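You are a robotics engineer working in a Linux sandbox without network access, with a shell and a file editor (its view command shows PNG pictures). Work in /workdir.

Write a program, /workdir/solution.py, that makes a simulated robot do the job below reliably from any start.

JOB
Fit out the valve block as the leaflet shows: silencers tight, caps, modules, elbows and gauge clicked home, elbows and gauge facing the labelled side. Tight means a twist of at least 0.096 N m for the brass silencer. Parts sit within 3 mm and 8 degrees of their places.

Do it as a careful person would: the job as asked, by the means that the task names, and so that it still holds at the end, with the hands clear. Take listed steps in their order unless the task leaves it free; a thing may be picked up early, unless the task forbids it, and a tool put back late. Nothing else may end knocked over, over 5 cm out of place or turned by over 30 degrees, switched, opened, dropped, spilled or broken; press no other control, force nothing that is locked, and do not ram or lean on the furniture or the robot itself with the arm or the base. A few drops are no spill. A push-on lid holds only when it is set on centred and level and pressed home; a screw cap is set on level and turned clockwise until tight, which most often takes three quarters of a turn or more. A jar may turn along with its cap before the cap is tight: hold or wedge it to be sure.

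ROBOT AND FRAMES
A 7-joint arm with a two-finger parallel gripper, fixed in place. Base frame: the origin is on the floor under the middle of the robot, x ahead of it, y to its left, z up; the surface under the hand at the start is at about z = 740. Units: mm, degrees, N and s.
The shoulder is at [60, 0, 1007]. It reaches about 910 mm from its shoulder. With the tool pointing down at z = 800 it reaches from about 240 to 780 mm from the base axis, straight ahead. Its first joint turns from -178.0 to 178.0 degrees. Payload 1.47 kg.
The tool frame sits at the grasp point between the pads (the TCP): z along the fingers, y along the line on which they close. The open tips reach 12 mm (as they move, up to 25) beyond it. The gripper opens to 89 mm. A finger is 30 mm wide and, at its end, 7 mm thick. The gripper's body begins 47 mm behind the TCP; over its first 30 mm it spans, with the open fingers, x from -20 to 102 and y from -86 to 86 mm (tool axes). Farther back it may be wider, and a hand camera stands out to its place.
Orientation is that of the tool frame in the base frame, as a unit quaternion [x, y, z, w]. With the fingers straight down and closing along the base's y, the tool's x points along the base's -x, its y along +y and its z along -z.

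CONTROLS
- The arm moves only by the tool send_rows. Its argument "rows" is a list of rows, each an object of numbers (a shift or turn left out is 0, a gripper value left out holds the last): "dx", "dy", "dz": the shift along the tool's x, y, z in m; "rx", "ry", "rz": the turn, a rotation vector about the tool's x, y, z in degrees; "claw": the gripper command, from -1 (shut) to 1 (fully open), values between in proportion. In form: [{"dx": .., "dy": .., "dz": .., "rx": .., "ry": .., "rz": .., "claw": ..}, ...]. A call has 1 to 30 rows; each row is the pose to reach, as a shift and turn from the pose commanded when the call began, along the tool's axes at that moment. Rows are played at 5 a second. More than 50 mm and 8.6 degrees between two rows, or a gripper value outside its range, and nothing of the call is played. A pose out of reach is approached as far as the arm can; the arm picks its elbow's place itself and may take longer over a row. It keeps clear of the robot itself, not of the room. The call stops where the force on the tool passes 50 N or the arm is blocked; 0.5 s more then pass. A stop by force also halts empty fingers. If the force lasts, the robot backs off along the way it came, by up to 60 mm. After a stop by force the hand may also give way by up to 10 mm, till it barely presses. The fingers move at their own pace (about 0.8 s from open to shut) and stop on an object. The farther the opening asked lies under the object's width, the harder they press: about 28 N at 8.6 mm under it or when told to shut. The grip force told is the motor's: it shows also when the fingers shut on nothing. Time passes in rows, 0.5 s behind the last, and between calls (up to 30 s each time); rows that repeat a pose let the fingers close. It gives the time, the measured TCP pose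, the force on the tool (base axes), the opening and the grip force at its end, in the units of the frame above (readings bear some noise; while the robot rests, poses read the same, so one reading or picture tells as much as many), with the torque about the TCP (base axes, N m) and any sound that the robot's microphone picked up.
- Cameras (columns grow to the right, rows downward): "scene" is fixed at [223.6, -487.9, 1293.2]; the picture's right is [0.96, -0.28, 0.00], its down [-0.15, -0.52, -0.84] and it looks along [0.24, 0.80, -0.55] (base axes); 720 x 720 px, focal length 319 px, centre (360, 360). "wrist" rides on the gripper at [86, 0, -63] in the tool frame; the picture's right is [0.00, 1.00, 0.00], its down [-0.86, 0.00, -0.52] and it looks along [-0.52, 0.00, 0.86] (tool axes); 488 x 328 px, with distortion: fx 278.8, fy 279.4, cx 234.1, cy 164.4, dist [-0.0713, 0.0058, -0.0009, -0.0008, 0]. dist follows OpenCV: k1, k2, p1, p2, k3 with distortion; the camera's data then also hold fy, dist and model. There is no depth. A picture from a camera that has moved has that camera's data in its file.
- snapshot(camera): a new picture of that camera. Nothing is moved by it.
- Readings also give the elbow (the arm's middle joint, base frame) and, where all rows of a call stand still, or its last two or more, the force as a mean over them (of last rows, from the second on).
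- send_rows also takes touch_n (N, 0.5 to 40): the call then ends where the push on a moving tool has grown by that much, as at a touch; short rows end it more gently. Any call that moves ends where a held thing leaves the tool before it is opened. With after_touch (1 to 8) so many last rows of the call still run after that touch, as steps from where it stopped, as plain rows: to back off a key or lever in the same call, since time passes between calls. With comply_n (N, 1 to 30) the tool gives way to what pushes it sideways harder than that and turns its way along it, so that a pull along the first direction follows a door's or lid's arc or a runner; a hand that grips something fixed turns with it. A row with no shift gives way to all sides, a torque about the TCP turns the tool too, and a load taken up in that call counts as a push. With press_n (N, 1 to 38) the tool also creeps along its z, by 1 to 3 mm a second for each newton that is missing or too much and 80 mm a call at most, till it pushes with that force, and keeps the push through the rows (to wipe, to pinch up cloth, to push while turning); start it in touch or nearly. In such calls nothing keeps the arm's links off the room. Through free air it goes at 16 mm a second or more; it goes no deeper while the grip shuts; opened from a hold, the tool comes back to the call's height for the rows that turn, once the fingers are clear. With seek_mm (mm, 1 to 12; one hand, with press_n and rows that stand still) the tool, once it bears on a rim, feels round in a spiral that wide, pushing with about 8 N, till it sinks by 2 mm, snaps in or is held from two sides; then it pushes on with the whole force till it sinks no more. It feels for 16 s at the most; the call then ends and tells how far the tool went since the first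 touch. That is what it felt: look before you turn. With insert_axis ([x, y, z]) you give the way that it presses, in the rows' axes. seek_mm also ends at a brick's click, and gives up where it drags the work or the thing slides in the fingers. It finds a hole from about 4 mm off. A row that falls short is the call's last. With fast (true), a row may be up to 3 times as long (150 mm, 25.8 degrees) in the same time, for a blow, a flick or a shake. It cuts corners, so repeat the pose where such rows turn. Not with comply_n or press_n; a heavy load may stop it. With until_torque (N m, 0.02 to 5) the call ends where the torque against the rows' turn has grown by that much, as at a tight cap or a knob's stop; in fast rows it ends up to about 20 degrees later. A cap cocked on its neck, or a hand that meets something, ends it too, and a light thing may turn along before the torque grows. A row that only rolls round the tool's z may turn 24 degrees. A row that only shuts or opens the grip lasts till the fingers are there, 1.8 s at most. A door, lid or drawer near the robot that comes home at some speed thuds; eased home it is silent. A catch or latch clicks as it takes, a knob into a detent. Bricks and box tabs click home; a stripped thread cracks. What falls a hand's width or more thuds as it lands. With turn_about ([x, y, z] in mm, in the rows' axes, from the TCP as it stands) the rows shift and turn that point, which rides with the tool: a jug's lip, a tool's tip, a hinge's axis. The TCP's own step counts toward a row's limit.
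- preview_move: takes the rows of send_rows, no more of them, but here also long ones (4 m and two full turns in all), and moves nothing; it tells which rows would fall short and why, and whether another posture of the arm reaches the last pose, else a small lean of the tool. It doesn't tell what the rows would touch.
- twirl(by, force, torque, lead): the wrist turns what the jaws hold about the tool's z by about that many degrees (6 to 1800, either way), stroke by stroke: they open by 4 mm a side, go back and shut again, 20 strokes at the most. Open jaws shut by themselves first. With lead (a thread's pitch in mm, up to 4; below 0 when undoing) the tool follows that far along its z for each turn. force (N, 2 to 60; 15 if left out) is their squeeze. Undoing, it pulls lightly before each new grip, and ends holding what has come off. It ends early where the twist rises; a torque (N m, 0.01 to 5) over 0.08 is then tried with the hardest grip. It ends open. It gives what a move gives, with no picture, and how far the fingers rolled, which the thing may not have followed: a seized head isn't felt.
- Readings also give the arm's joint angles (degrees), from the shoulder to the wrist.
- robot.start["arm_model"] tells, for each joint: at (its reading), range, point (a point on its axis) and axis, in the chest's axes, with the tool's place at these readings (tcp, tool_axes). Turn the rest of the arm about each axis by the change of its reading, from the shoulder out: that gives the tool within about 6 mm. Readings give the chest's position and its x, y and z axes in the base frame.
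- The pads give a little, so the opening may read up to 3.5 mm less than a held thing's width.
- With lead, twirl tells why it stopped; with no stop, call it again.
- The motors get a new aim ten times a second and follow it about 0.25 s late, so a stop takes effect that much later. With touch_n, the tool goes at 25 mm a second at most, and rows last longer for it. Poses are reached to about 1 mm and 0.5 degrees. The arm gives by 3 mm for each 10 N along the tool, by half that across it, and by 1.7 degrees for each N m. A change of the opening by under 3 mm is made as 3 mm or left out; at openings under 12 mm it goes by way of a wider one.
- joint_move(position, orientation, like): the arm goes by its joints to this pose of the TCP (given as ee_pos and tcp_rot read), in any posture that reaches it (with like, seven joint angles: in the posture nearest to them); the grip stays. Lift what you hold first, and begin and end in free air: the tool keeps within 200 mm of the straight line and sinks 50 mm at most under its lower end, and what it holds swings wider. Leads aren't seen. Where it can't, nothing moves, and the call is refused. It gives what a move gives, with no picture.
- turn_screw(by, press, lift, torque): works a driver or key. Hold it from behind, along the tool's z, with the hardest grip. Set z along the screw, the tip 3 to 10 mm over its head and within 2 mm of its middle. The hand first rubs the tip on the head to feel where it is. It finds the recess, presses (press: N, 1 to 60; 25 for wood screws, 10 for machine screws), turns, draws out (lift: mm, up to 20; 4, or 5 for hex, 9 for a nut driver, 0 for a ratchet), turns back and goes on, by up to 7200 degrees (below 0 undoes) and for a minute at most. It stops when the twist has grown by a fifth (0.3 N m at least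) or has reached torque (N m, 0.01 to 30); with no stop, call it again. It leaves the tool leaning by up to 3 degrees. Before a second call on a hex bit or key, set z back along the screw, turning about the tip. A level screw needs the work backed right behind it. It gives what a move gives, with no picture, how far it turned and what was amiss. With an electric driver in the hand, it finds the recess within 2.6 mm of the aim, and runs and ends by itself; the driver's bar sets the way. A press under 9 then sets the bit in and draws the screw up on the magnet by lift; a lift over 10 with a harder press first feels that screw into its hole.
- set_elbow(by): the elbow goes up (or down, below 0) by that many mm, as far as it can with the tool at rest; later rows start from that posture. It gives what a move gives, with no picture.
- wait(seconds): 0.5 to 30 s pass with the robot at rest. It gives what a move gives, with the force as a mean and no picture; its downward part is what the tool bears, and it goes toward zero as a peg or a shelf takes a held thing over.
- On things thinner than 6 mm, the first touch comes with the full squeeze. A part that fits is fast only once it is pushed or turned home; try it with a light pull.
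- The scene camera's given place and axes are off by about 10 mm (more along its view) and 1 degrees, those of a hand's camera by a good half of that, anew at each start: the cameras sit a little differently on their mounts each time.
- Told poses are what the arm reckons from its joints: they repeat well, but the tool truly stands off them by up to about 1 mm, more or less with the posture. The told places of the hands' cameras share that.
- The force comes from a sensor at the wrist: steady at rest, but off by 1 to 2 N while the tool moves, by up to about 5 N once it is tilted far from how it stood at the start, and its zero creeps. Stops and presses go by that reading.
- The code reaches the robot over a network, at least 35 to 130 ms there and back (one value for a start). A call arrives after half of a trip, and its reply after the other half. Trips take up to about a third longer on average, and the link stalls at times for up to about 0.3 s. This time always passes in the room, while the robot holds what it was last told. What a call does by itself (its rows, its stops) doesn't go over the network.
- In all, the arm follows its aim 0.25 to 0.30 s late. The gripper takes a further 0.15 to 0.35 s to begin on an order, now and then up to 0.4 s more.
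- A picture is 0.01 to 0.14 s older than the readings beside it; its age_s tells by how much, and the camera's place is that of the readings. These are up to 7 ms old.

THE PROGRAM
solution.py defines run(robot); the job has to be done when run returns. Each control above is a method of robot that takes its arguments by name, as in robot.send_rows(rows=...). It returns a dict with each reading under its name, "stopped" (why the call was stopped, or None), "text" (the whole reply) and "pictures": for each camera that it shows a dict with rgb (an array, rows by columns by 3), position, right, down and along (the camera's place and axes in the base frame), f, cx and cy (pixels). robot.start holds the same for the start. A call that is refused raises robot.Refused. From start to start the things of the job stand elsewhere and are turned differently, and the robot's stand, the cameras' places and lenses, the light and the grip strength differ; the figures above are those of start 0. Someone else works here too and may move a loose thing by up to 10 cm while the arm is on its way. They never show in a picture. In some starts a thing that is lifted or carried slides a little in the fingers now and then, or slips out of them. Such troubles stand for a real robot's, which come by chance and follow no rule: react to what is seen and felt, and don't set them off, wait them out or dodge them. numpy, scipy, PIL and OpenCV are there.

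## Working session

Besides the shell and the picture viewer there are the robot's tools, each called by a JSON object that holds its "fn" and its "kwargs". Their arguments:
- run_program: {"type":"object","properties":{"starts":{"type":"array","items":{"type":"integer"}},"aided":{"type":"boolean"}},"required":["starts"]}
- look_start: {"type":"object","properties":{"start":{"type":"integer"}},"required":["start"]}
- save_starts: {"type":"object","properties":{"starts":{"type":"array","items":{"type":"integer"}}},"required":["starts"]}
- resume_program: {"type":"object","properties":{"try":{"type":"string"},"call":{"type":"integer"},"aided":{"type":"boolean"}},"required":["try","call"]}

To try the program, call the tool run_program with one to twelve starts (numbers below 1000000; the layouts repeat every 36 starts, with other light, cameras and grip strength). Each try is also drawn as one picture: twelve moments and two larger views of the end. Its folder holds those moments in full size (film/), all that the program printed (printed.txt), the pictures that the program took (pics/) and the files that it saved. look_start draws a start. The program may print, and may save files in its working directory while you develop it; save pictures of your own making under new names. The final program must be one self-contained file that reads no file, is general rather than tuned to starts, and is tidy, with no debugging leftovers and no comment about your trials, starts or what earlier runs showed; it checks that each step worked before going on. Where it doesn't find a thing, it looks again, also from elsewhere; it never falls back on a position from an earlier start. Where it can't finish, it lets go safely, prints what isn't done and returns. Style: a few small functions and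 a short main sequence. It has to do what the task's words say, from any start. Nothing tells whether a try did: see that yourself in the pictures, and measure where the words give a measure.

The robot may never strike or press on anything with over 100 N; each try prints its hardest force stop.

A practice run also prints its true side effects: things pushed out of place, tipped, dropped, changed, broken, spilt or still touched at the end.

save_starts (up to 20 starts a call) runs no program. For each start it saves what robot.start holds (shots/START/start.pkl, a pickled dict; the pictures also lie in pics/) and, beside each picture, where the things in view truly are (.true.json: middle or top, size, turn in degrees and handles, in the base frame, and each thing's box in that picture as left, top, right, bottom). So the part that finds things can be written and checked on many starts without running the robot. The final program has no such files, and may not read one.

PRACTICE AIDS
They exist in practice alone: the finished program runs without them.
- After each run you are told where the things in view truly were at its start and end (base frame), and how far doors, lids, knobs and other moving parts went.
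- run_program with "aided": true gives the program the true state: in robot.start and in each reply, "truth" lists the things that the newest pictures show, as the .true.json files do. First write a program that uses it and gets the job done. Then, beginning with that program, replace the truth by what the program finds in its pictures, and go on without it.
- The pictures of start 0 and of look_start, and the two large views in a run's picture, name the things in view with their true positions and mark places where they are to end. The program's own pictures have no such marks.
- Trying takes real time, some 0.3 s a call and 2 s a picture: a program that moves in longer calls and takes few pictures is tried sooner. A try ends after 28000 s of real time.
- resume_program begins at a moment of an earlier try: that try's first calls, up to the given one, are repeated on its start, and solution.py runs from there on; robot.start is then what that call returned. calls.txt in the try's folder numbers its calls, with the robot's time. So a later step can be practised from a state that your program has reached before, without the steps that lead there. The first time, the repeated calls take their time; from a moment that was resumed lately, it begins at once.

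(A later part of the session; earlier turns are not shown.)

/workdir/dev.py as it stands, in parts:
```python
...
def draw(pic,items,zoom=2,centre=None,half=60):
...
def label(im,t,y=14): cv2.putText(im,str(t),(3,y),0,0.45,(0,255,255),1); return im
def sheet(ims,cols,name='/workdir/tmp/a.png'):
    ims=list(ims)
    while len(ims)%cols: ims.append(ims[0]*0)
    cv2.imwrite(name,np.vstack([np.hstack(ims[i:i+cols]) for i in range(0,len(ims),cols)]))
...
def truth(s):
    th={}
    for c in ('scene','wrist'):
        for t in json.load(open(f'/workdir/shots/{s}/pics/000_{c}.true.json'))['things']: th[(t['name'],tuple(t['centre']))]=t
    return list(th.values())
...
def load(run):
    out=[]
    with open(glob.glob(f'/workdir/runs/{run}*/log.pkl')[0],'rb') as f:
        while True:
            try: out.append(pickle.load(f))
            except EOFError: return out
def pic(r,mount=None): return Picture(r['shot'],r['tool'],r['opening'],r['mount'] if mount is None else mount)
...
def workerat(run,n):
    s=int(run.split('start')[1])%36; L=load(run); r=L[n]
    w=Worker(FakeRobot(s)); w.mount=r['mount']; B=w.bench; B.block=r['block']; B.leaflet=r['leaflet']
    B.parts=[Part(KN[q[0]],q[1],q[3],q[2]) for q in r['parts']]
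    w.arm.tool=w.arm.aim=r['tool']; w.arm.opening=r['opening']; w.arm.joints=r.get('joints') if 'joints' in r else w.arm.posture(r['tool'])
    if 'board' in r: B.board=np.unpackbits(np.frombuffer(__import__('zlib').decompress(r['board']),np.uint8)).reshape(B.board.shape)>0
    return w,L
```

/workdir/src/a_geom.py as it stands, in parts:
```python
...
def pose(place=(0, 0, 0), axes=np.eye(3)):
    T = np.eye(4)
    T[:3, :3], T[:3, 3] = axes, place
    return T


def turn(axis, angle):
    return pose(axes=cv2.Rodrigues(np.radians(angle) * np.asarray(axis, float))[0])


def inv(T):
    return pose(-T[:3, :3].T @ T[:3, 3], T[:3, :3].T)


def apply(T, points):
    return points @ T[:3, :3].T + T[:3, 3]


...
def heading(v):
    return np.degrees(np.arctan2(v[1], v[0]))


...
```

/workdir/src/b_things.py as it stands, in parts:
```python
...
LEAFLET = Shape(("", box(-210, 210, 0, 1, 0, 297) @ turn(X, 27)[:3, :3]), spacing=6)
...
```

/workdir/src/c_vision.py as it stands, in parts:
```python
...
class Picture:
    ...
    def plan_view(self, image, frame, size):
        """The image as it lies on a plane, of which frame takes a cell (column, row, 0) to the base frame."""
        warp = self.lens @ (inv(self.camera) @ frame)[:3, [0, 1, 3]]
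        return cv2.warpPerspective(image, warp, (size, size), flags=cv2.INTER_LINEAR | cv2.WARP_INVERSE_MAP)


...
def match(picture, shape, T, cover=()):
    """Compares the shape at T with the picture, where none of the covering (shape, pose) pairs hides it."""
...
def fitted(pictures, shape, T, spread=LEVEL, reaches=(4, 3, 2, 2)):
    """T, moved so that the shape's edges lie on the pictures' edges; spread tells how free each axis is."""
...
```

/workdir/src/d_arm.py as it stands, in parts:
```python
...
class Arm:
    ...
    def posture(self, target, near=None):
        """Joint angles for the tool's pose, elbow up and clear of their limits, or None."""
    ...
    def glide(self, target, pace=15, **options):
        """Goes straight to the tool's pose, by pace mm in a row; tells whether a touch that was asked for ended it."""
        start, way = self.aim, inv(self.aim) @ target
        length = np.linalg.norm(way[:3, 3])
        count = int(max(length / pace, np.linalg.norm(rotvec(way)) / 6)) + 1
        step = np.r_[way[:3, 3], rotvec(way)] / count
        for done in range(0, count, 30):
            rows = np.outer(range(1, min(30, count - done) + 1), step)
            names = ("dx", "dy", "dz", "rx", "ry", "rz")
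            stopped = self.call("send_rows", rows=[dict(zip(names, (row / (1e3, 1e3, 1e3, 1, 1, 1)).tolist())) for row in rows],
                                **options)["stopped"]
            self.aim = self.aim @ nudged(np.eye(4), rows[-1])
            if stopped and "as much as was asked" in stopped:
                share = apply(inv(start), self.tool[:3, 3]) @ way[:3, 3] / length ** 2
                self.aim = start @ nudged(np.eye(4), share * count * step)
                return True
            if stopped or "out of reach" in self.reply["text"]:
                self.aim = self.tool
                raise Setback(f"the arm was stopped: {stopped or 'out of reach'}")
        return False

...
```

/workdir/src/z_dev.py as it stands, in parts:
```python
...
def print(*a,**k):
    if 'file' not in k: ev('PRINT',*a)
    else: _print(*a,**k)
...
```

View /workdir/tmp/a.png

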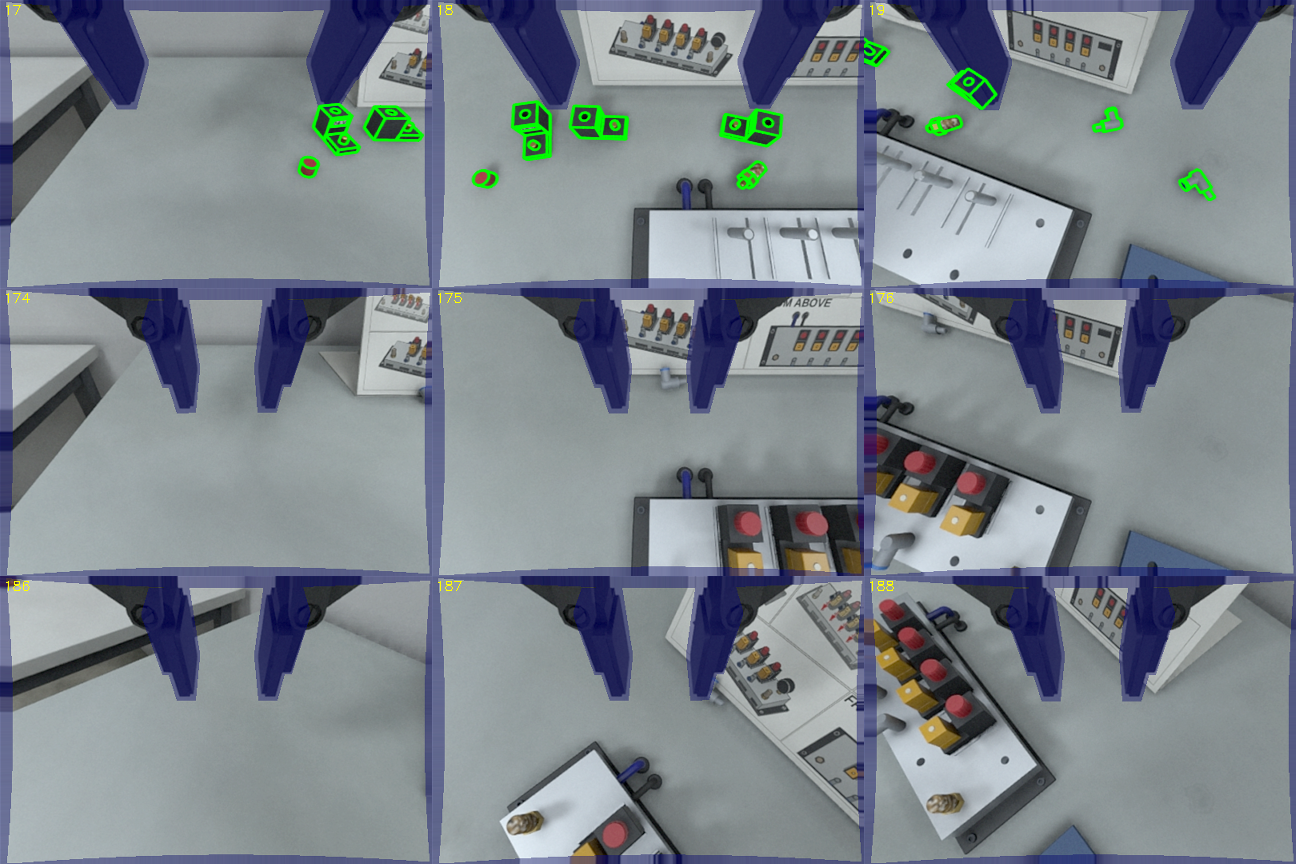

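```bash
cd /workdir && awk '$1>2356 && $1<2369' runs/018_start7/trace.txt | cut -c1-230 | sed 's/send_rows//'; awk '$1>2088 && $1<2097' runs/018_start17/trace.txt | cut -c1-200; cat > tmp/c18.py <<'EOF'
exec(open('/workdir/dev.py').read())
for run in sorted(glob.glob('/workdir/runs/01[58]_*')):
    run=run.split('/')[-1]; s=int(run.split('start')[1])
    with open(f'/workdir/runs/{run}/log.pkl','rb') as f:
        for k in range(20): r=pickle.load(f)
    t=[x for x in truth(s) if x['name']=='leaflet']
    if t:
        T=r['leaflet']; d=(np.array(t[0]['centre'])-apply(T,LEAFLET.centre))@T[:3,:3]; print(s,d.round(1),round(t[0]['yaw']-heading(T[:3,0]),1),end=' | ')
w,L=workerat('018_start11',150); A=w.arm; print(A.limits, A.pivots-A.shoulder, A.home[:3,3]-A.shoulder)
for lim in (38,25,10):
  A.limits[0,3]=lim; out=[]
  for ln in (0,20,30,40,45,50,55,60,65,70):
    for r in range(960,600,-4):
        T=pose(A.shoulder*(1,1,0)+(r,0,762))@turn(Y,180-ln)
        q=A.posture(T)
        if q is not None: out.append((ln,r,int(q[3]))); break
  print(lim,out)
print(np.linalg.norm(np.array([755,530])-A.shoulder[:2]),A.shoulder)
EOF
python3 tmp/c18.py
```

```text
2356.8 p166 shift  {'n': 1, 'last': [-0.0, -0.0, 1.3, 0.0, 0.0, 0.0]} [446.3, -132.4, 808.6] F [-1.0, 0.0, 2.5] T [0.07, -0.07, 0.02] w 27.5 28.0  
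2357.8 p166 shift  {'n': 1, 'last': [0.0, -0.0, 1.3, 0.0, 0.0, 0.0]} [446.8, -132.8, 808.3] F [-1.6, 0.1, 4.4] T [0.1, -0.08, 0.02] w 27.5 28.2  
2358.6 p166 shift  {'n': 1, 'last': [0.0, -0.1, 1.3, 0.0, 0.0, 0.0]} [446.9, -132.8, 808.3] F [-4.0, 1.0, 9.7] T [0.12, 0.03, 0.05] w 27.5 28.1  
2359.5 p166 shift  {'n': 1, 'last': [0.2, -0.5, 1.3, 0.0, 0.0, 0.0]} [446.8, -132.9, 808.2] F [-3.6, 1.6, 10.9] T [0.13, -0.03, 0.05] w 27.5 28.2  
2360.3 p166 shift  {'n': 1, 'last': [0.3, -0.4, 1.3, 0.0, 0.0, 0.0]} [446.7, -132.8, 808.2] F [-4.1, 0.3, 13.0] T [0.12, 0.01, 0.04] w 27.5 27.1  
2361.2 p166 shift  {'n': 1, 'last': [0.1, -0.5, 1.3, 0.0, 0.0, 0.0]} [446.6, -132.8, 808.1] F [-4.3, 0.6, 16.2] T [0.22, 0.0, 0.05] w 27.5 27.7  
2362.0 p166 shift  {'n': 1, 'last': [0.1, -0.5, 1.3, 0.0, 0.0, 0.0]} [446.6, -132.9, 808.1] F [-5.4, 1.1, 18.7] T [0.21, 0.0, 0.06] w 27.5 28.0  
2362.9 p166 shift  {'n': 1, 'last': [0.2, -0.7, 1.3, 0.0, 0.0, 0.0]} [446.5, -132.9, 808.0] F [-4.5, 1.4, 19.8] T [0.27, -0.02, 0.06] w 27.5 28.0  
2363.7 p166 shift  {'n': 1, 'last': [0.2, -0.6, 1.3, 0.0, 0.0, 0.0]} [446.4, -132.8, 808.0] F [-5.1, 0.3, 21.9] T [0.2, -0.04, 0.05] w 27.5 27.6  
2364.6 p166 shift  {'n': 1, 'last': [0.1, -0.7, 1.3, 0.0, 0.0, 0.0]} [446.0, -132.5, 807.2] F [-4.3, 1.1, 23.9] T [0.28, 0.01, 0.09] w 27.5 27.9  ['heard: snap']
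2365.5 p166 push  {'n': 1, 'last': [-1.3, 4.0, -12.0, 0.0, 0.0, 0.0]} [446.0, -132.4, 807.2] F [-0.4, -0.1, 0.6] T [0.07, -0.06, 0.02] w 27.2 27.5  ['heard: pop']
2366.7 p166 let_go  {'n': 1, 'last': [-0.2]} [446.0, -132.4, 807.2] F [-0.1, -0.3, 0.3] T [0.06, -0.02, 0.01] w 35.2 0.0  ['heard: snap']
2368.0 p166 shift  {'n': 3, 'last': [0.0, 0.0, -35.0, 0.0, 0.0, 0.0]} [445.8, -133.0, 842.8] F [-0.5, -0.1, 0.1] T [0.04, -0.08, 0.02] w 35.2 0.0  
2089.9 p152 grasp send_rows {'touch_n': 7, 'n': 11, 'last': [-10.3, -0.0, 28.2, 0.0, 0.0, -0.0]} [625.4, 395.3, 770.8] F [0.0, 0.3, 0.6] T [-0.04, 0.04, 0.01] w 35.2 0.0  
2091.2 p152 grasp send_rows {'n': 1, 'last': [-1.0]} [625.4, 395.3, 770.7] F [0.2, 0.3, 0.6] T [-0.03, 0.08, 0.01] w 27.6 27.6  
2092.8 p152 travel send_rows {'n': 5, 'last': [22.0, 0.0, -60.4, 0.0, 0.0, 0.0]} [625.7, 394.8, 835.3] F [0.2, 0.4, 0.2] T [-0.05, 0.05, 0.0] w 27.6 27.3  
2093.8 p152 travel joint_move {'dq': [0, 0, 0, 0, 0, 0, 0]} [638.9, 405.9, 932.5] F [-0.1, 0.4, 0.1] T [-0.01, 0.01, 0.01] w 27.6 28.6  
2095.4 p152 travel joint_move {'dq': [4, 13, 1, -19, -16, -4, 64]} [608.9, 363.5, 920.2] F [1.5, -0.1, 1.6] T [-0.03, 0.2, 0.06] w 0.0 21.1 the held thing left the tool; the commanded pose is now the 
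2096.8 p152 let_go send_rows {'n': 1, 'last': [-0.6]} [608.7, 364.9, 919.4] F [0.1, 0.4, 0.6] T [-0.05, 0.05, 0.01] w 20.0 0.0  
9 [ 0.5 18.6  1.1] -0.4 | [[-167. -108. -167.   38. -167.  -87. -167.]
 [ 167.  110.  167.  173.  167.  170.  167.]] [[  0.    0.    0. ]
 [  0.    0.    0. ]
 [-61.9 -95.5 270. ]
 [-35.9 -54.6 290.4]
 [151.1 238.5 339.2]
 [151.1 238.5 339.2]
 [192.1 302.6 242.2]] [192.2 302.6  92.4]
38 [(30, 672, 105), (40, 780, 78), (45, 820, 64), (50, 844, 54), (55, 864, 40), (60, 864, 39)]
25 [(30, 672, 105), (40, 780, 78), (45, 820, 64), (50, 844, 54), (55, 864, 40), (60, 868, 35), (65, 868, 29)]
10 [(30, 672, 105), (40, 780, 78), (45, 820, 64), (50, 844, 54), (55, 864, 40), (60, 868, 35), (65, 868, 29)]
874.0469209373144 [  59.9    0.1 1007.1]
```

```bash
cd /workdir && cat > tmp/c18.py <<'EOF'
exec(open('/workdir/dev.py').read())
ims=[]
for run in sorted(glob.glob('/workdir/runs/01[58]_*'))[:18:2]:
    run=run.split('/')[-1]; s=int(run.split('start')[1])
    with open(f'/workdir/runs/{run}/log.pkl','rb') as f:
        for k in range(19): r=pickle.load(f)
    p=pic(r); T=r['leaflet']; F=fitted([p],LEAFLET,T); print(s,(inv(T)@F)[:3,3],round(heading((inv(T)@F)[:3,0]),1),apply(inv(r['block']),T[:3,3]).round(),round(heading((inv(r['block'])@T)[:3,0])))
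    ims.append(label(draw(p,[(LEAFLET,T)],0.8)[:190],s))
sheet(ims,3)
EOF
python3 tmp/c18.py
```

```text
0 [ 0.95 -5.17 -0.  ] 0.2 [ 18. 213. -35.] -8
2 [-0.44 -0.32  0.  ] 1.2 [-23. 215. -35.] -2
4 [-2.07  1.79  0.  ] 0.4 [134. 202. -35.] -2
8 [5.14 1.7  0.  ] 0.1 [-124.  223.  -34.] -9
10 [0. 0. 0.] 0.0 [ 55. 235. -35.] -4
12 [-4.6   2.66  0.  ] -0.6 [-70. 192. -34.] 2
14 [-1.14 -2.96 -0.  ] -0.7 [-62. 205. -35.] 6
16 [-3.48 -1.36  0.  ] 0.0 [ 41. 200. -35.] 5
6 [-0.74  1.57 -0.  ] 0.3 [ 60. 197. -35.] -9
```

View /workdir/tmp/a.png

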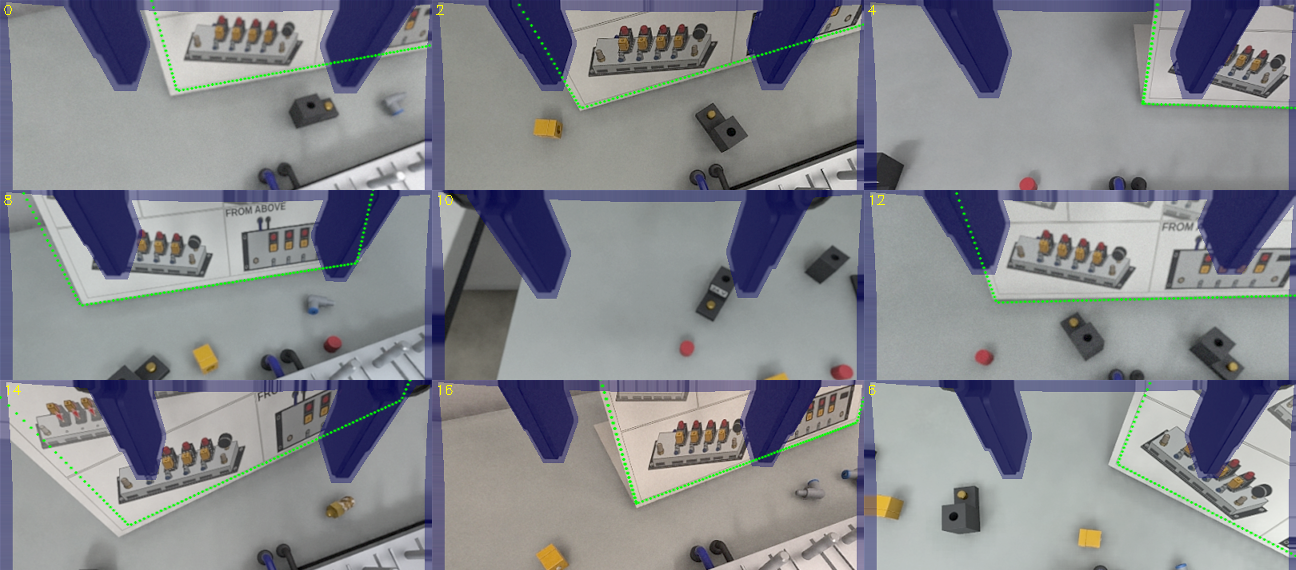

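```bash
cd /workdir && cat > tmp/c18.py <<'EOF'
exec(open('/workdir/dev.py').read())
ims=[]
for run in ['015_start2','015_start4','015_start8','018_start16']:
    with open(f'/workdir/runs/{run}/log.pkl','rb') as f: L=[pickle.load(f) for k in range(12)]
    p=pic(L[0],L[11]['mount']); T=L[11]['leaflet']; T=pose((0,0,L[11]['block'][2,3]-35-T[2,3]))@T
    F=fitted([p],LEAFLET,T); print(run,(inv(T)@F)[:3,3],match(p,LEAFLET,F))
    up=(np.array([0,0,1.])@turn(X,27)[:3,:3]); n=np.cross(X,up)
    frame=F@pose((-240,0,0)+up*327,np.c_[X,-up,n]*0.75)
    im=p.plan_view(p.rgb,frame,640)[:480,:,::-1].copy()
    cv2.rectangle(im,(40,40),(600,436),(0,255,0),1); ims.append(im)
sheet(ims,2)
EOF
python3 tmp/c18.py
```

```text
015_start2 [5.61 0.73 0.  ] Match(evidence=np.float64(797.8373924639928), colour=np.float64(0.0), outline=np.float64(0.6286206077336992), visible=np.float64(0.36701460189186885))
015_start4 [-2.29  0.18  0.  ] Match(evidence=np.float64(1870.9016820935276), colour=np.float64(0.0), outline=np.float64(0.849085803102059), visible=np.float64(0.3957586079566518))
015_start8 [5.38 1.99 0.  ] Match(evidence=np.float64(1968.6107964282166), colour=np.float64(0.0), outline=np.float64(0.732092911571087), visible=np.float64(0.5597320955183153))
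018_start16 [-3.9  -3.37  0.  ] Match(evidence=np.float64(2131.5686130114877), colour=np.float64(0.0), outline=np.float64(0.7936220229264784), visible=np.float64(0.5187876257373526))
```

View /workdir/tmp/a.png

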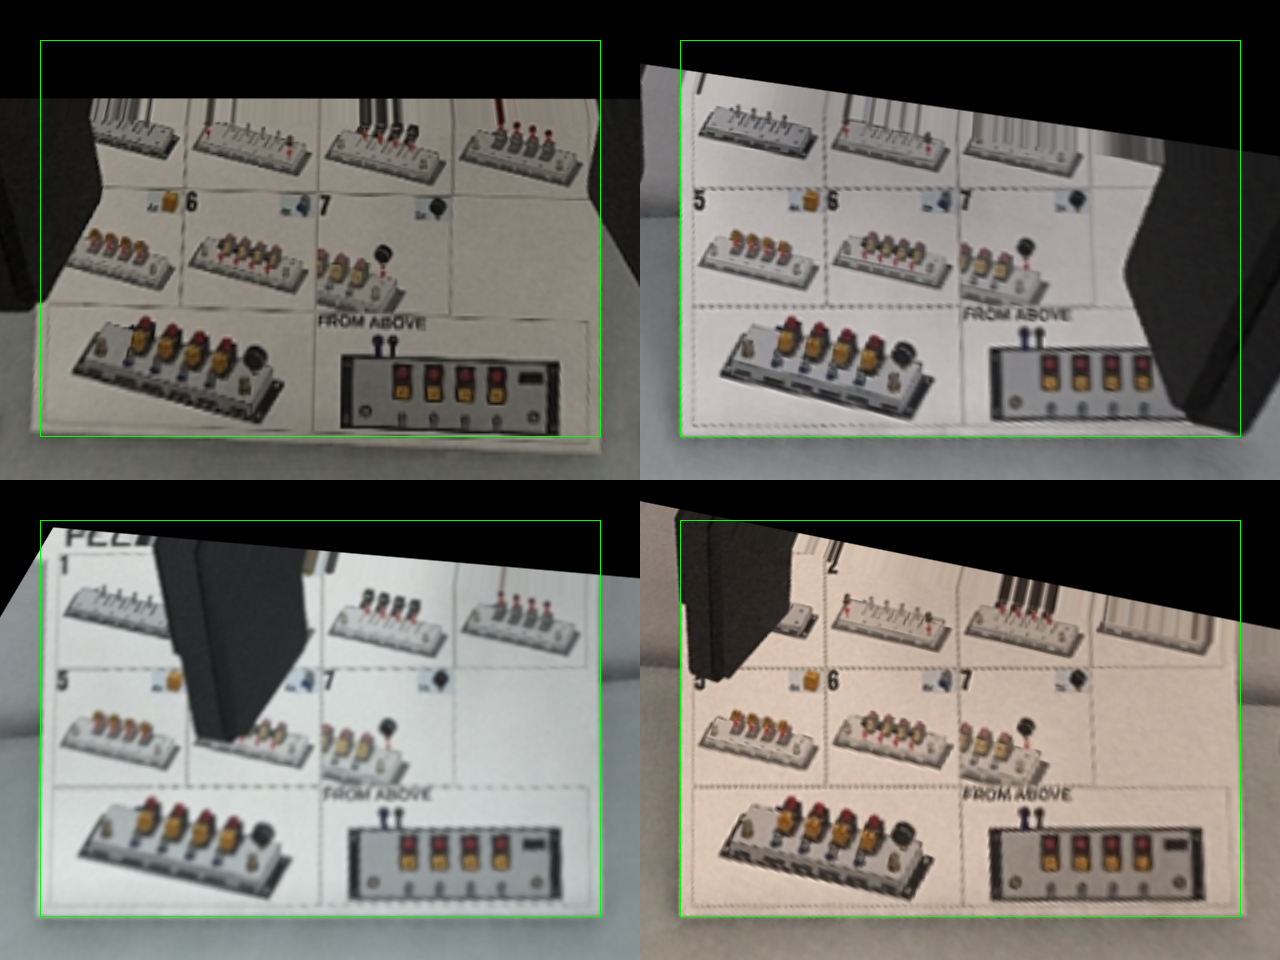

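```bash
cd /workdir && wc -l src/*.py && cat src/a_*.py src/b_*.py
```

```text
  149 src/a_geom.py
  162 src/b_things.py
  293 src/c_vision.py
  148 src/d_arm.py
  175 src/e_bench.py
  145 src/f_worker.py
  188 src/g_plan.py
  151 src/h_handle.py
  154 src/i_fit.py
   27 src/j_main.py
   77 src/z_dev.py
 1669 total
"""Fits out the valve block: silencers, coils, caps, modules, elbows and gauge, in the leaflet's order.

Poses are 4 x 4 matrices in the base frame; lengths are in mm and angles in degrees.
"""
import itertools
import re
from contextlib import nullcontext, suppress
from dataclasses import dataclass, replace
from functools import cache, cached_property, partial

import cv2
import numpy as np
from scipy.spatial import ConvexHull
from scipy.spatial.transform import Rotation

X, Y, Z = np.eye(3)


# ---------------------------------------------------------------- geometry

def unit(v):
    return v / np.maximum(np.linalg.norm(v, axis=-1, keepdims=True), 1e-9)


def pose(place=(0, 0, 0), axes=np.eye(3)):
    T = np.eye(4)
    T[:3, :3], T[:3, 3] = axes, place
    return T


def turn(axis, angle):
    return pose(axes=cv2.Rodrigues(np.radians(angle) * np.asarray(axis, float))[0])


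def inv(T):
    return pose(-T[:3, :3].T @ T[:3, 3], T[:3, :3].T)


def apply(T, points):
    return points @ T[:3, :3].T + T[:3, 3]


def rotvec(T):
    return Rotation.from_matrix(T[:3, :3]).as_rotvec(degrees=True)


def heading(v):
    return np.degrees(np.arctan2(v[1], v[0]))


def nudged(T, step):
    """T shifted by step[:3] and turned about its own origin by step[3:], both in the outer frame."""
    return pose(T[:3, 3] + step[:3], turn(step[3:6], 1)[:3, :3] @ T[:3, :3])


def nudged_about(T, point, step):
    """The same, turned about this point of T's own frame."""
    return nudged(T @ pose(point), step) @ pose(-point)


def box(x0, x1, y0, y1, z0, z1):
    return np.array(list(itertools.product((x0, x1), (y0, y1), (z0, z1))), float)


def lathe(profile, at=(0, 0, 0), axis="z", sides=20):
    """A round solid from its (radius, height) profile."""
    a = np.linspace(0, 2 * np.pi, sides, endpoint=False)
    points = np.vstack([np.c_[r * np.cos(a), r * np.sin(a), np.full(sides, h)] for r, h in profile])
    return (points[:, [0, 2, 1]] if axis == "y" else points) + at


def rod(radius, start, end, **where):
    return lathe([(radius, start), (radius, end)], **where)


class Shape:
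    """A union of convex, coloured solids, with sample points on its edges and faces."""

    def __init__(self, *solids, spacing=1.5):
        self.solids = [points for _, points in solids]
        self.corners = np.vstack(self.solids)
        self.centre = (self.corners.min(0) + self.corners.max(0)) / 2
        self.radius = np.linalg.norm(self.corners - self.centre, axis=1).max()
        planes, edges, faces, self.colours = [], [], [], []
        for colour, points in solids:
            hull = ConvexHull(points)
            planes.append(np.unique(hull.equations.round(5), axis=0))
            edges += self._edge_samples(hull, spacing)
            samples = self._face_samples(hull, 2 * spacing)
            faces += samples
            self.colours += [colour] * len(samples)
        self.first_planes = np.cumsum([0] + [len(p) for p in planes[:-1]])
        self.planes, self.edges, self.faces = np.vstack(planes), np.array(edges), np.array(faces)
        self.colours, self.spot_area = np.array(self.colours), (2 * spacing) ** 2

    @staticmethod
    def _edge_samples(hull, spacing):
        """Rows of: point, the edge's stretch that it stands for, the normals of the two faces."""
        rows = []
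        for i, j in np.ndindex(len(hull.simplices), 3):
            k = hull.neighbors[i, j]
            n, m = hull.equations[i, :3], hull.equations[k, :3]
            if k > i and n @ m < 0.9999:
                a, b = hull.points[np.delete(hull.simplices[i], j)]
                count = max(1, round(np.linalg.norm(b - a) / spacing))
                rows += [(a + (b - a) * (s + 0.5) / count, (b - a) / count, n, m) for s in range(count)]
        return rows

    @staticmethod
    def _face_samples(hull, spacing):
        """Rows of: point, normal; spread evenly over the surface."""
        rng = np.random.default_rng(0)
        corners = hull.points[hull.simplices]
        area = np.linalg.norm(np.cross(corners[:, 1] - corners[:, 0], corners[:, 2] - corners[:, 0]), axis=1) / 2
        count = int(np.ceil(area.sum() / spacing ** 2))
        chosen = np.searchsorted(np.cumsum(area), (np.arange(count) + 0.5) * area.sum() / count)
        return [(rng.dirichlet((2, 2, 2)) @ corners[i], hull.equations[i, :3]) for i in chosen]

    def distance(self, points):
        """A lower bound of each point's distance from the shape; below 0 inside."""
        heights = points @ self.planes[:, :3].T + self.planes[:, 3]
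        return np.maximum.reduceat(heights, self.first_planes, axis=-1).min(-1)

    def hides(self, points, eye):
        """Whether the shape lies between each point and the eye."""
        near = points @ self.planes[:, :3].T + self.planes[:, 3] + 0.08
        far = self.planes[:, :3] @ eye + self.planes[:, 3] + 0.08
        share = near / (near - far + 1e-12)
        enter = np.where(near > 0, np.where(far > 0, 2, share), 0)
        leave = np.where((near <= 0) & (far > 0), share, 1)
        return (np.maximum.reduceat(enter, self.first_planes, axis=1)
                < np.minimum.reduceat(leave, self.first_planes, axis=1)).any(1)

    def seen_edges(self, eye):
        """The outline and the sharp edges that show from the eye, as points and stretches."""
        points, stretch, n, m = self.edges.transpose(1, 0, 2)
        sight = eye - points
        a, b = (sight * n).sum(1) > 0, (sight * m).sum(1) > 0
        index = np.flatnonzero((a != b) | (a & ((n * m).sum(1) < 0.6)))
        index = index[~self.hides(points[index], eye)]
        return points[index], stretch[index]

    def seen_faces(self, eye):
        """Surface points that show from the eye, their colours and how squarely they face it."""
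        points, normals = self.faces.transpose(1, 0, 2)
        facing = (unit(eye - points) * normals).sum(1)
        index = np.flatnonzero(facing > 0.15)
        index = index[~self.hides(points[index], eye)]
        return points[index], self.colours[index], facing[index]


# ---------------------------------------------------------------- the things of the job
# The block's frame: origin in the middle of its top, x to the right, y away from the labelled side.
# A part's frame: origin under its axis, z up and y to the back when it is fitted.

TABLE = 740
STATIONS = (-78, -26, 26, 78)
BLOCK_HEIGHT = 35
PORTS = [(x, -37, 4.6) for x in STATIONS] + [(-138, -30, 5.2), (138, -30, 5.2), (134, 32, 4.6)]
STEMS = [("", lathe([(5, 0), (5, 43.3), (3.8, 44.5)], at=(x, 34, 0), sides=12)) for x in STATIONS]
RIMS = [("", rod(r, 0, 0.1, at=(x, y, 0))) for x, y, r in PORTS]
PORT_RIMS = Shape(*RIMS)
BLOCK_TOP = Shape(("", box(-160, 160, -55, 55, -0.2, 0)), *STEMS, *RIMS, spacing=4)
BLOCK = Shape(("", box(-160, 160, -55, 55, -35, 0)), ("", box(-177, 177, -61, 61, -35, -29)),
              ("", box(-136, -90, 55, 100, -35, -8)), ("", box(-96, 96, -6, 48, 0, 3)), *STEMS, spacing=20)
LEAFLET = Shape(("", box(-210, 210, 0, 1, 0, 297) @ turn(X, 27)[:3, :3]), spacing=6)
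LEAFLET_STEPS = [box(-215, 215, z / 2 - 20, 200, 0, z + 5) for z in range(25, 270, 20)]


class Pinch:
    """A way to take a part: the middle between the pads, their closing line and the patch that they may bear on."""

    def __init__(self, middle, closing, width, along, length, breadth, sure=True):
        self.frame = pose(middle, np.transpose([np.cross(closing, along), closing, along]))
        self.patch = np.array(list(itertools.product(np.linspace(-0.5, 0.5, 3) * breadth, [0], np.linspace(-0.5, 0.5, 9) * length)))
        self.width, self.sure = width, sure       # sure: the part doesn't turn as the fingers close


def round_pinches(height, width, length):
    return [Pinch((0, 0, height), turn(Z, yaw)[:3, 0], width, Z, length, 0) for yaw in range(0, 180, 15)]


@dataclass(eq=False)
class Kind:
    name: str
    shape: Shape
    colour: str                 # by which it is spotted
    ups: list                   # how it can rest; the usual way first
    symmetry: int               # in how many turns about its z it looks the same
    seats: list                 # its places, in the block's frame
    pinches: list
    outline: float              # the share of its edges that shows in a picture, at the least
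    stroke: float               # how high over its seat it is when it meets the port, the stem or the pin
    perch: float                # and when it has gone in as far as it does without force
    girth: float = np.inf       # how far from its axis it bears on the table, at the most

    def __post_init__(self):
        self.rests = [self.resting(up) for up in self.ups]
        self.mark = self.shape.faces[self.shape.colours == self.colour, 0].mean(0)

    def bottom(self, T):
        """The height of the surface on which the part would rest in this pose."""
        corners = self.shape.corners.copy()
        corners[:, :2] /= np.maximum(np.linalg.norm(corners[:, :2], axis=1, keepdims=True) / self.girth, 1)
        return apply(T, corners)[:, 2].min()

    def resting(self, up):
        """The pose in which the part rests on z = 0, over the origin, with this direction of it pointing up."""
        up = unit(np.array(up, float))
        across = unit(np.cross(up, X if abs(up[0]) < 0.5 else Y))
        T = pose(axes=np.array([across, np.cross(up, across), up]))
        return pose((*-apply(T, self.shape.centre)[:2], -self.bottom(T))) @ T

    def rest_at(self, T):
        """The number of the way of resting that is nearest to the pose, and the part's axis that points up in it."""
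        ups = [(number, turn(Z, angle)[:3, :3] @ rest[2, :3]) for number, rest in enumerate(self.rests)
               for angle in range(0, 360, 360 // self.symmetry)]
        return max(ups, key=lambda up: T[2, :3] @ up[1])

    def fits(self, agreement):
        return agreement.colour > 0.6 and agreement.outline > self.outline

    def may_fit(self, agreement):
        """Allows for glare, and for a part that is mostly hidden."""
        return agreement.visible < 0.5 or (agreement.colour > 0.2 and agreement.outline > 0.85 * self.outline)


SILENCER = Kind(
    "silencer",
    Shape(("gold", lathe([(3.6, 0), (4.4, 1), (4.4, 8)])), ("gold", rod(10.4, 8, 17, sides=6)),
          ("gold", lathe([(8.3, 17), (7.4, 36.5), (6, 38)]))),
    "gold", [(1, 0, -0.05), (0, 1, -0.05), -Z], 6, [(-138, -30, -8), (138, -30, -8)],
    round_pinches(28, 16.4, 18), outline=0.42, stroke=8, perch=4.5, girth=8.7)
COIL = Kind(
    "coil",
    Shape(("black", box(-14, 14, -15, 15, 0, 34)), ("black", box(-14, 14, -45, -15, 0, 8.3)),
          ("gold", lathe([(4.8, 8.3), (4.8, 16), (3.8, 17)], at=(0, -32, 0))),
          ("black", rod(5.5, -0.1, 34.1)), ("", box(-11, 11, -15.1, -15, 21, 31))),
    "black", [Z, X, -X, -Y, -Z, (0, 0.65, -0.76)], 1, [(x, 34, 1) for x in STATIONS],
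    [Pinch((0, -2, 21), X, 28, Z, 22, 22), Pinch((0, 0, 27), Y, 30, Z, 12, 22), Pinch((0, 0, 17), Z, 34, Y, 24, 22)],
    outline=0.52, stroke=43.5, perch=0)
CAP = Kind(
    "cap",
    Shape(("red", rod(8.8, 0, 14)), ("", rod(5.3, -0.1, 0))),
    "red", [Z, X, -Z], 36, [(x, 34, 35) for x in STATIONS],
    round_pinches(8, 17.5, 10), outline=0.52, stroke=9.5, perch=5)
MODULE = Kind(
    "module",
    Shape(("gold", box(-10, 10, -10, 10, 0, 8.5)), ("gold", box(-10, 10, -10, 10, 8.5, 25)),
          ("", rod(5.4, -0.1, 0)), ("", rod(2.5, 25, 26))),
    "gold", [Y, Z, -Z], 4, [(x, 2, 10) for x in STATIONS],
    [Pinch((0, 0, 15), X, 20, Z, 18, 16), Pinch((0, 0, 15), Y, 20, Z, 18, 16)], outline=0.45, stroke=9, perch=5)
ELBOW = Kind(
    "elbow",
    Shape(("grey", lathe([(3, 0), (4, 1), (4, 11.4)])), ("grey", lathe([(7, 11.4), (7, 33), (4.7, 36)])),
          ("grey", rod(5.9, -18, 0, at=(0, 0, 27.5), axis="y")),
          ("blue", rod(6.7, -20.7, -18, at=(0, 0, 27.5), axis="y"))),
    "blue", [X, -X], 1, [(x, -37, -11.4) for x in STATIONS],
    [Pinch((0, -6.85, 27.5), Y, 27.7, Z, 12, 0), Pinch((0, 0, 24), X, 14, Z, 17, 0)], outline=0.36, stroke=11.4, perch=3.5)
GAUGE = Kind(
    "gauge",
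    Shape(("black", rod(20, -10, 10, at=(0, 0, 41), axis="y", sides=32)), ("gold", rod(7, 11.4, 22)),
          ("gold", lathe([(3, 0), (4, 1), (4, 11.4)])), ("white", rod(18, -10.4, -10, at=(0, 0, 41), axis="y", sides=32))),
    "black", [Y, -Y, (0.91, 0, 0.41), (-0.91, 0, 0.41)], 1, [(134, 32, -11.4)],
    [Pinch((0, 0, 41), X, 40, Y, 18, 0), Pinch((0, 0, 41), Y, 20, Z, 26, 26)], outline=0.5, stroke=11.4, perch=3.5)
KINDS = (SILENCER, COIL, CAP, MODULE, ELBOW, GAUGE)
PLUGS = (SILENCER, ELBOW, GAUGE)        # these can stand in their ports, but not on the table


def tip_reach(opening):
    """How far the fingertips stand beyond the TCP."""
    return np.sqrt(52.9 ** 2 - ((opening - 20) / 2) ** 2) - 27.4


def finger_boxes(opening):
    """Both fingers, as boxes in the tool's frame."""
    tip, y = tip_reach(opening), opening / 2
    boxes = [box(-15.5, 15.5, y, y + 7, tip - 42, tip), box(-8, 8, y, y + 13, tip - 42, tip - 11),
             box(-14, 14, y, y + 17, tip - 75, tip - 42), box(-7, 7, y, 53 + 0.72 * y, tip - 80, tip - 52)]
    return [points * (1, side, 1) for points in boxes for side in (1, -1)]


HAND_BOXES = [box(-25, 25, -52, 52, -77, -47), box(-37, 37, -52, 52, -160, -77), box(-57, -30, -22, 22, -120, -80),
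              box(66, 97, -19, 19, -103, -60), box(97, 109, -19, 19, -103, -68), box(37, 66, -12, 12, -130, -85),
              box(-42, 42, -42, 42, -220, -160)]


def skin(corners, spacing):
    """Points all over a box."""
    low, high = corners.min(0), corners.max(0)
    points = np.array(list(itertools.product(*(np.linspace(a, b, int((b - a) / spacing) + 2) for a, b in zip(low, high)))))
    return points[((points == low) | (points == high)).any(1)]


@cache
def finger_points(opening):
    return np.vstack([skin(corners, 4) for corners in finger_boxes(opening)[:4]])


@cache
def finger_tips(opening):
    """Points on the lower edges of the pads and of their backs."""
    tip, y = tip_reach(opening), opening / 2
    pads = [(x, y + out, tip) for x in np.linspace(-15.5, 15.5, 5) for out in (0, 7)]
    points = np.array(pads + [(x, y + 7, tip - 20) for x in (-15.5, 15.5)] + [(x, y + 13, tip - 11) for x in (-8, 0, 8)])
    return np.vstack([points, points * (1, -1, 1)])


@cache
def hand_points(opening):
    return np.vstack([finger_points(opening)] + [skin(corners, 9) for corners in finger_boxes(opening)[4:] + HAND_BOXES])
```

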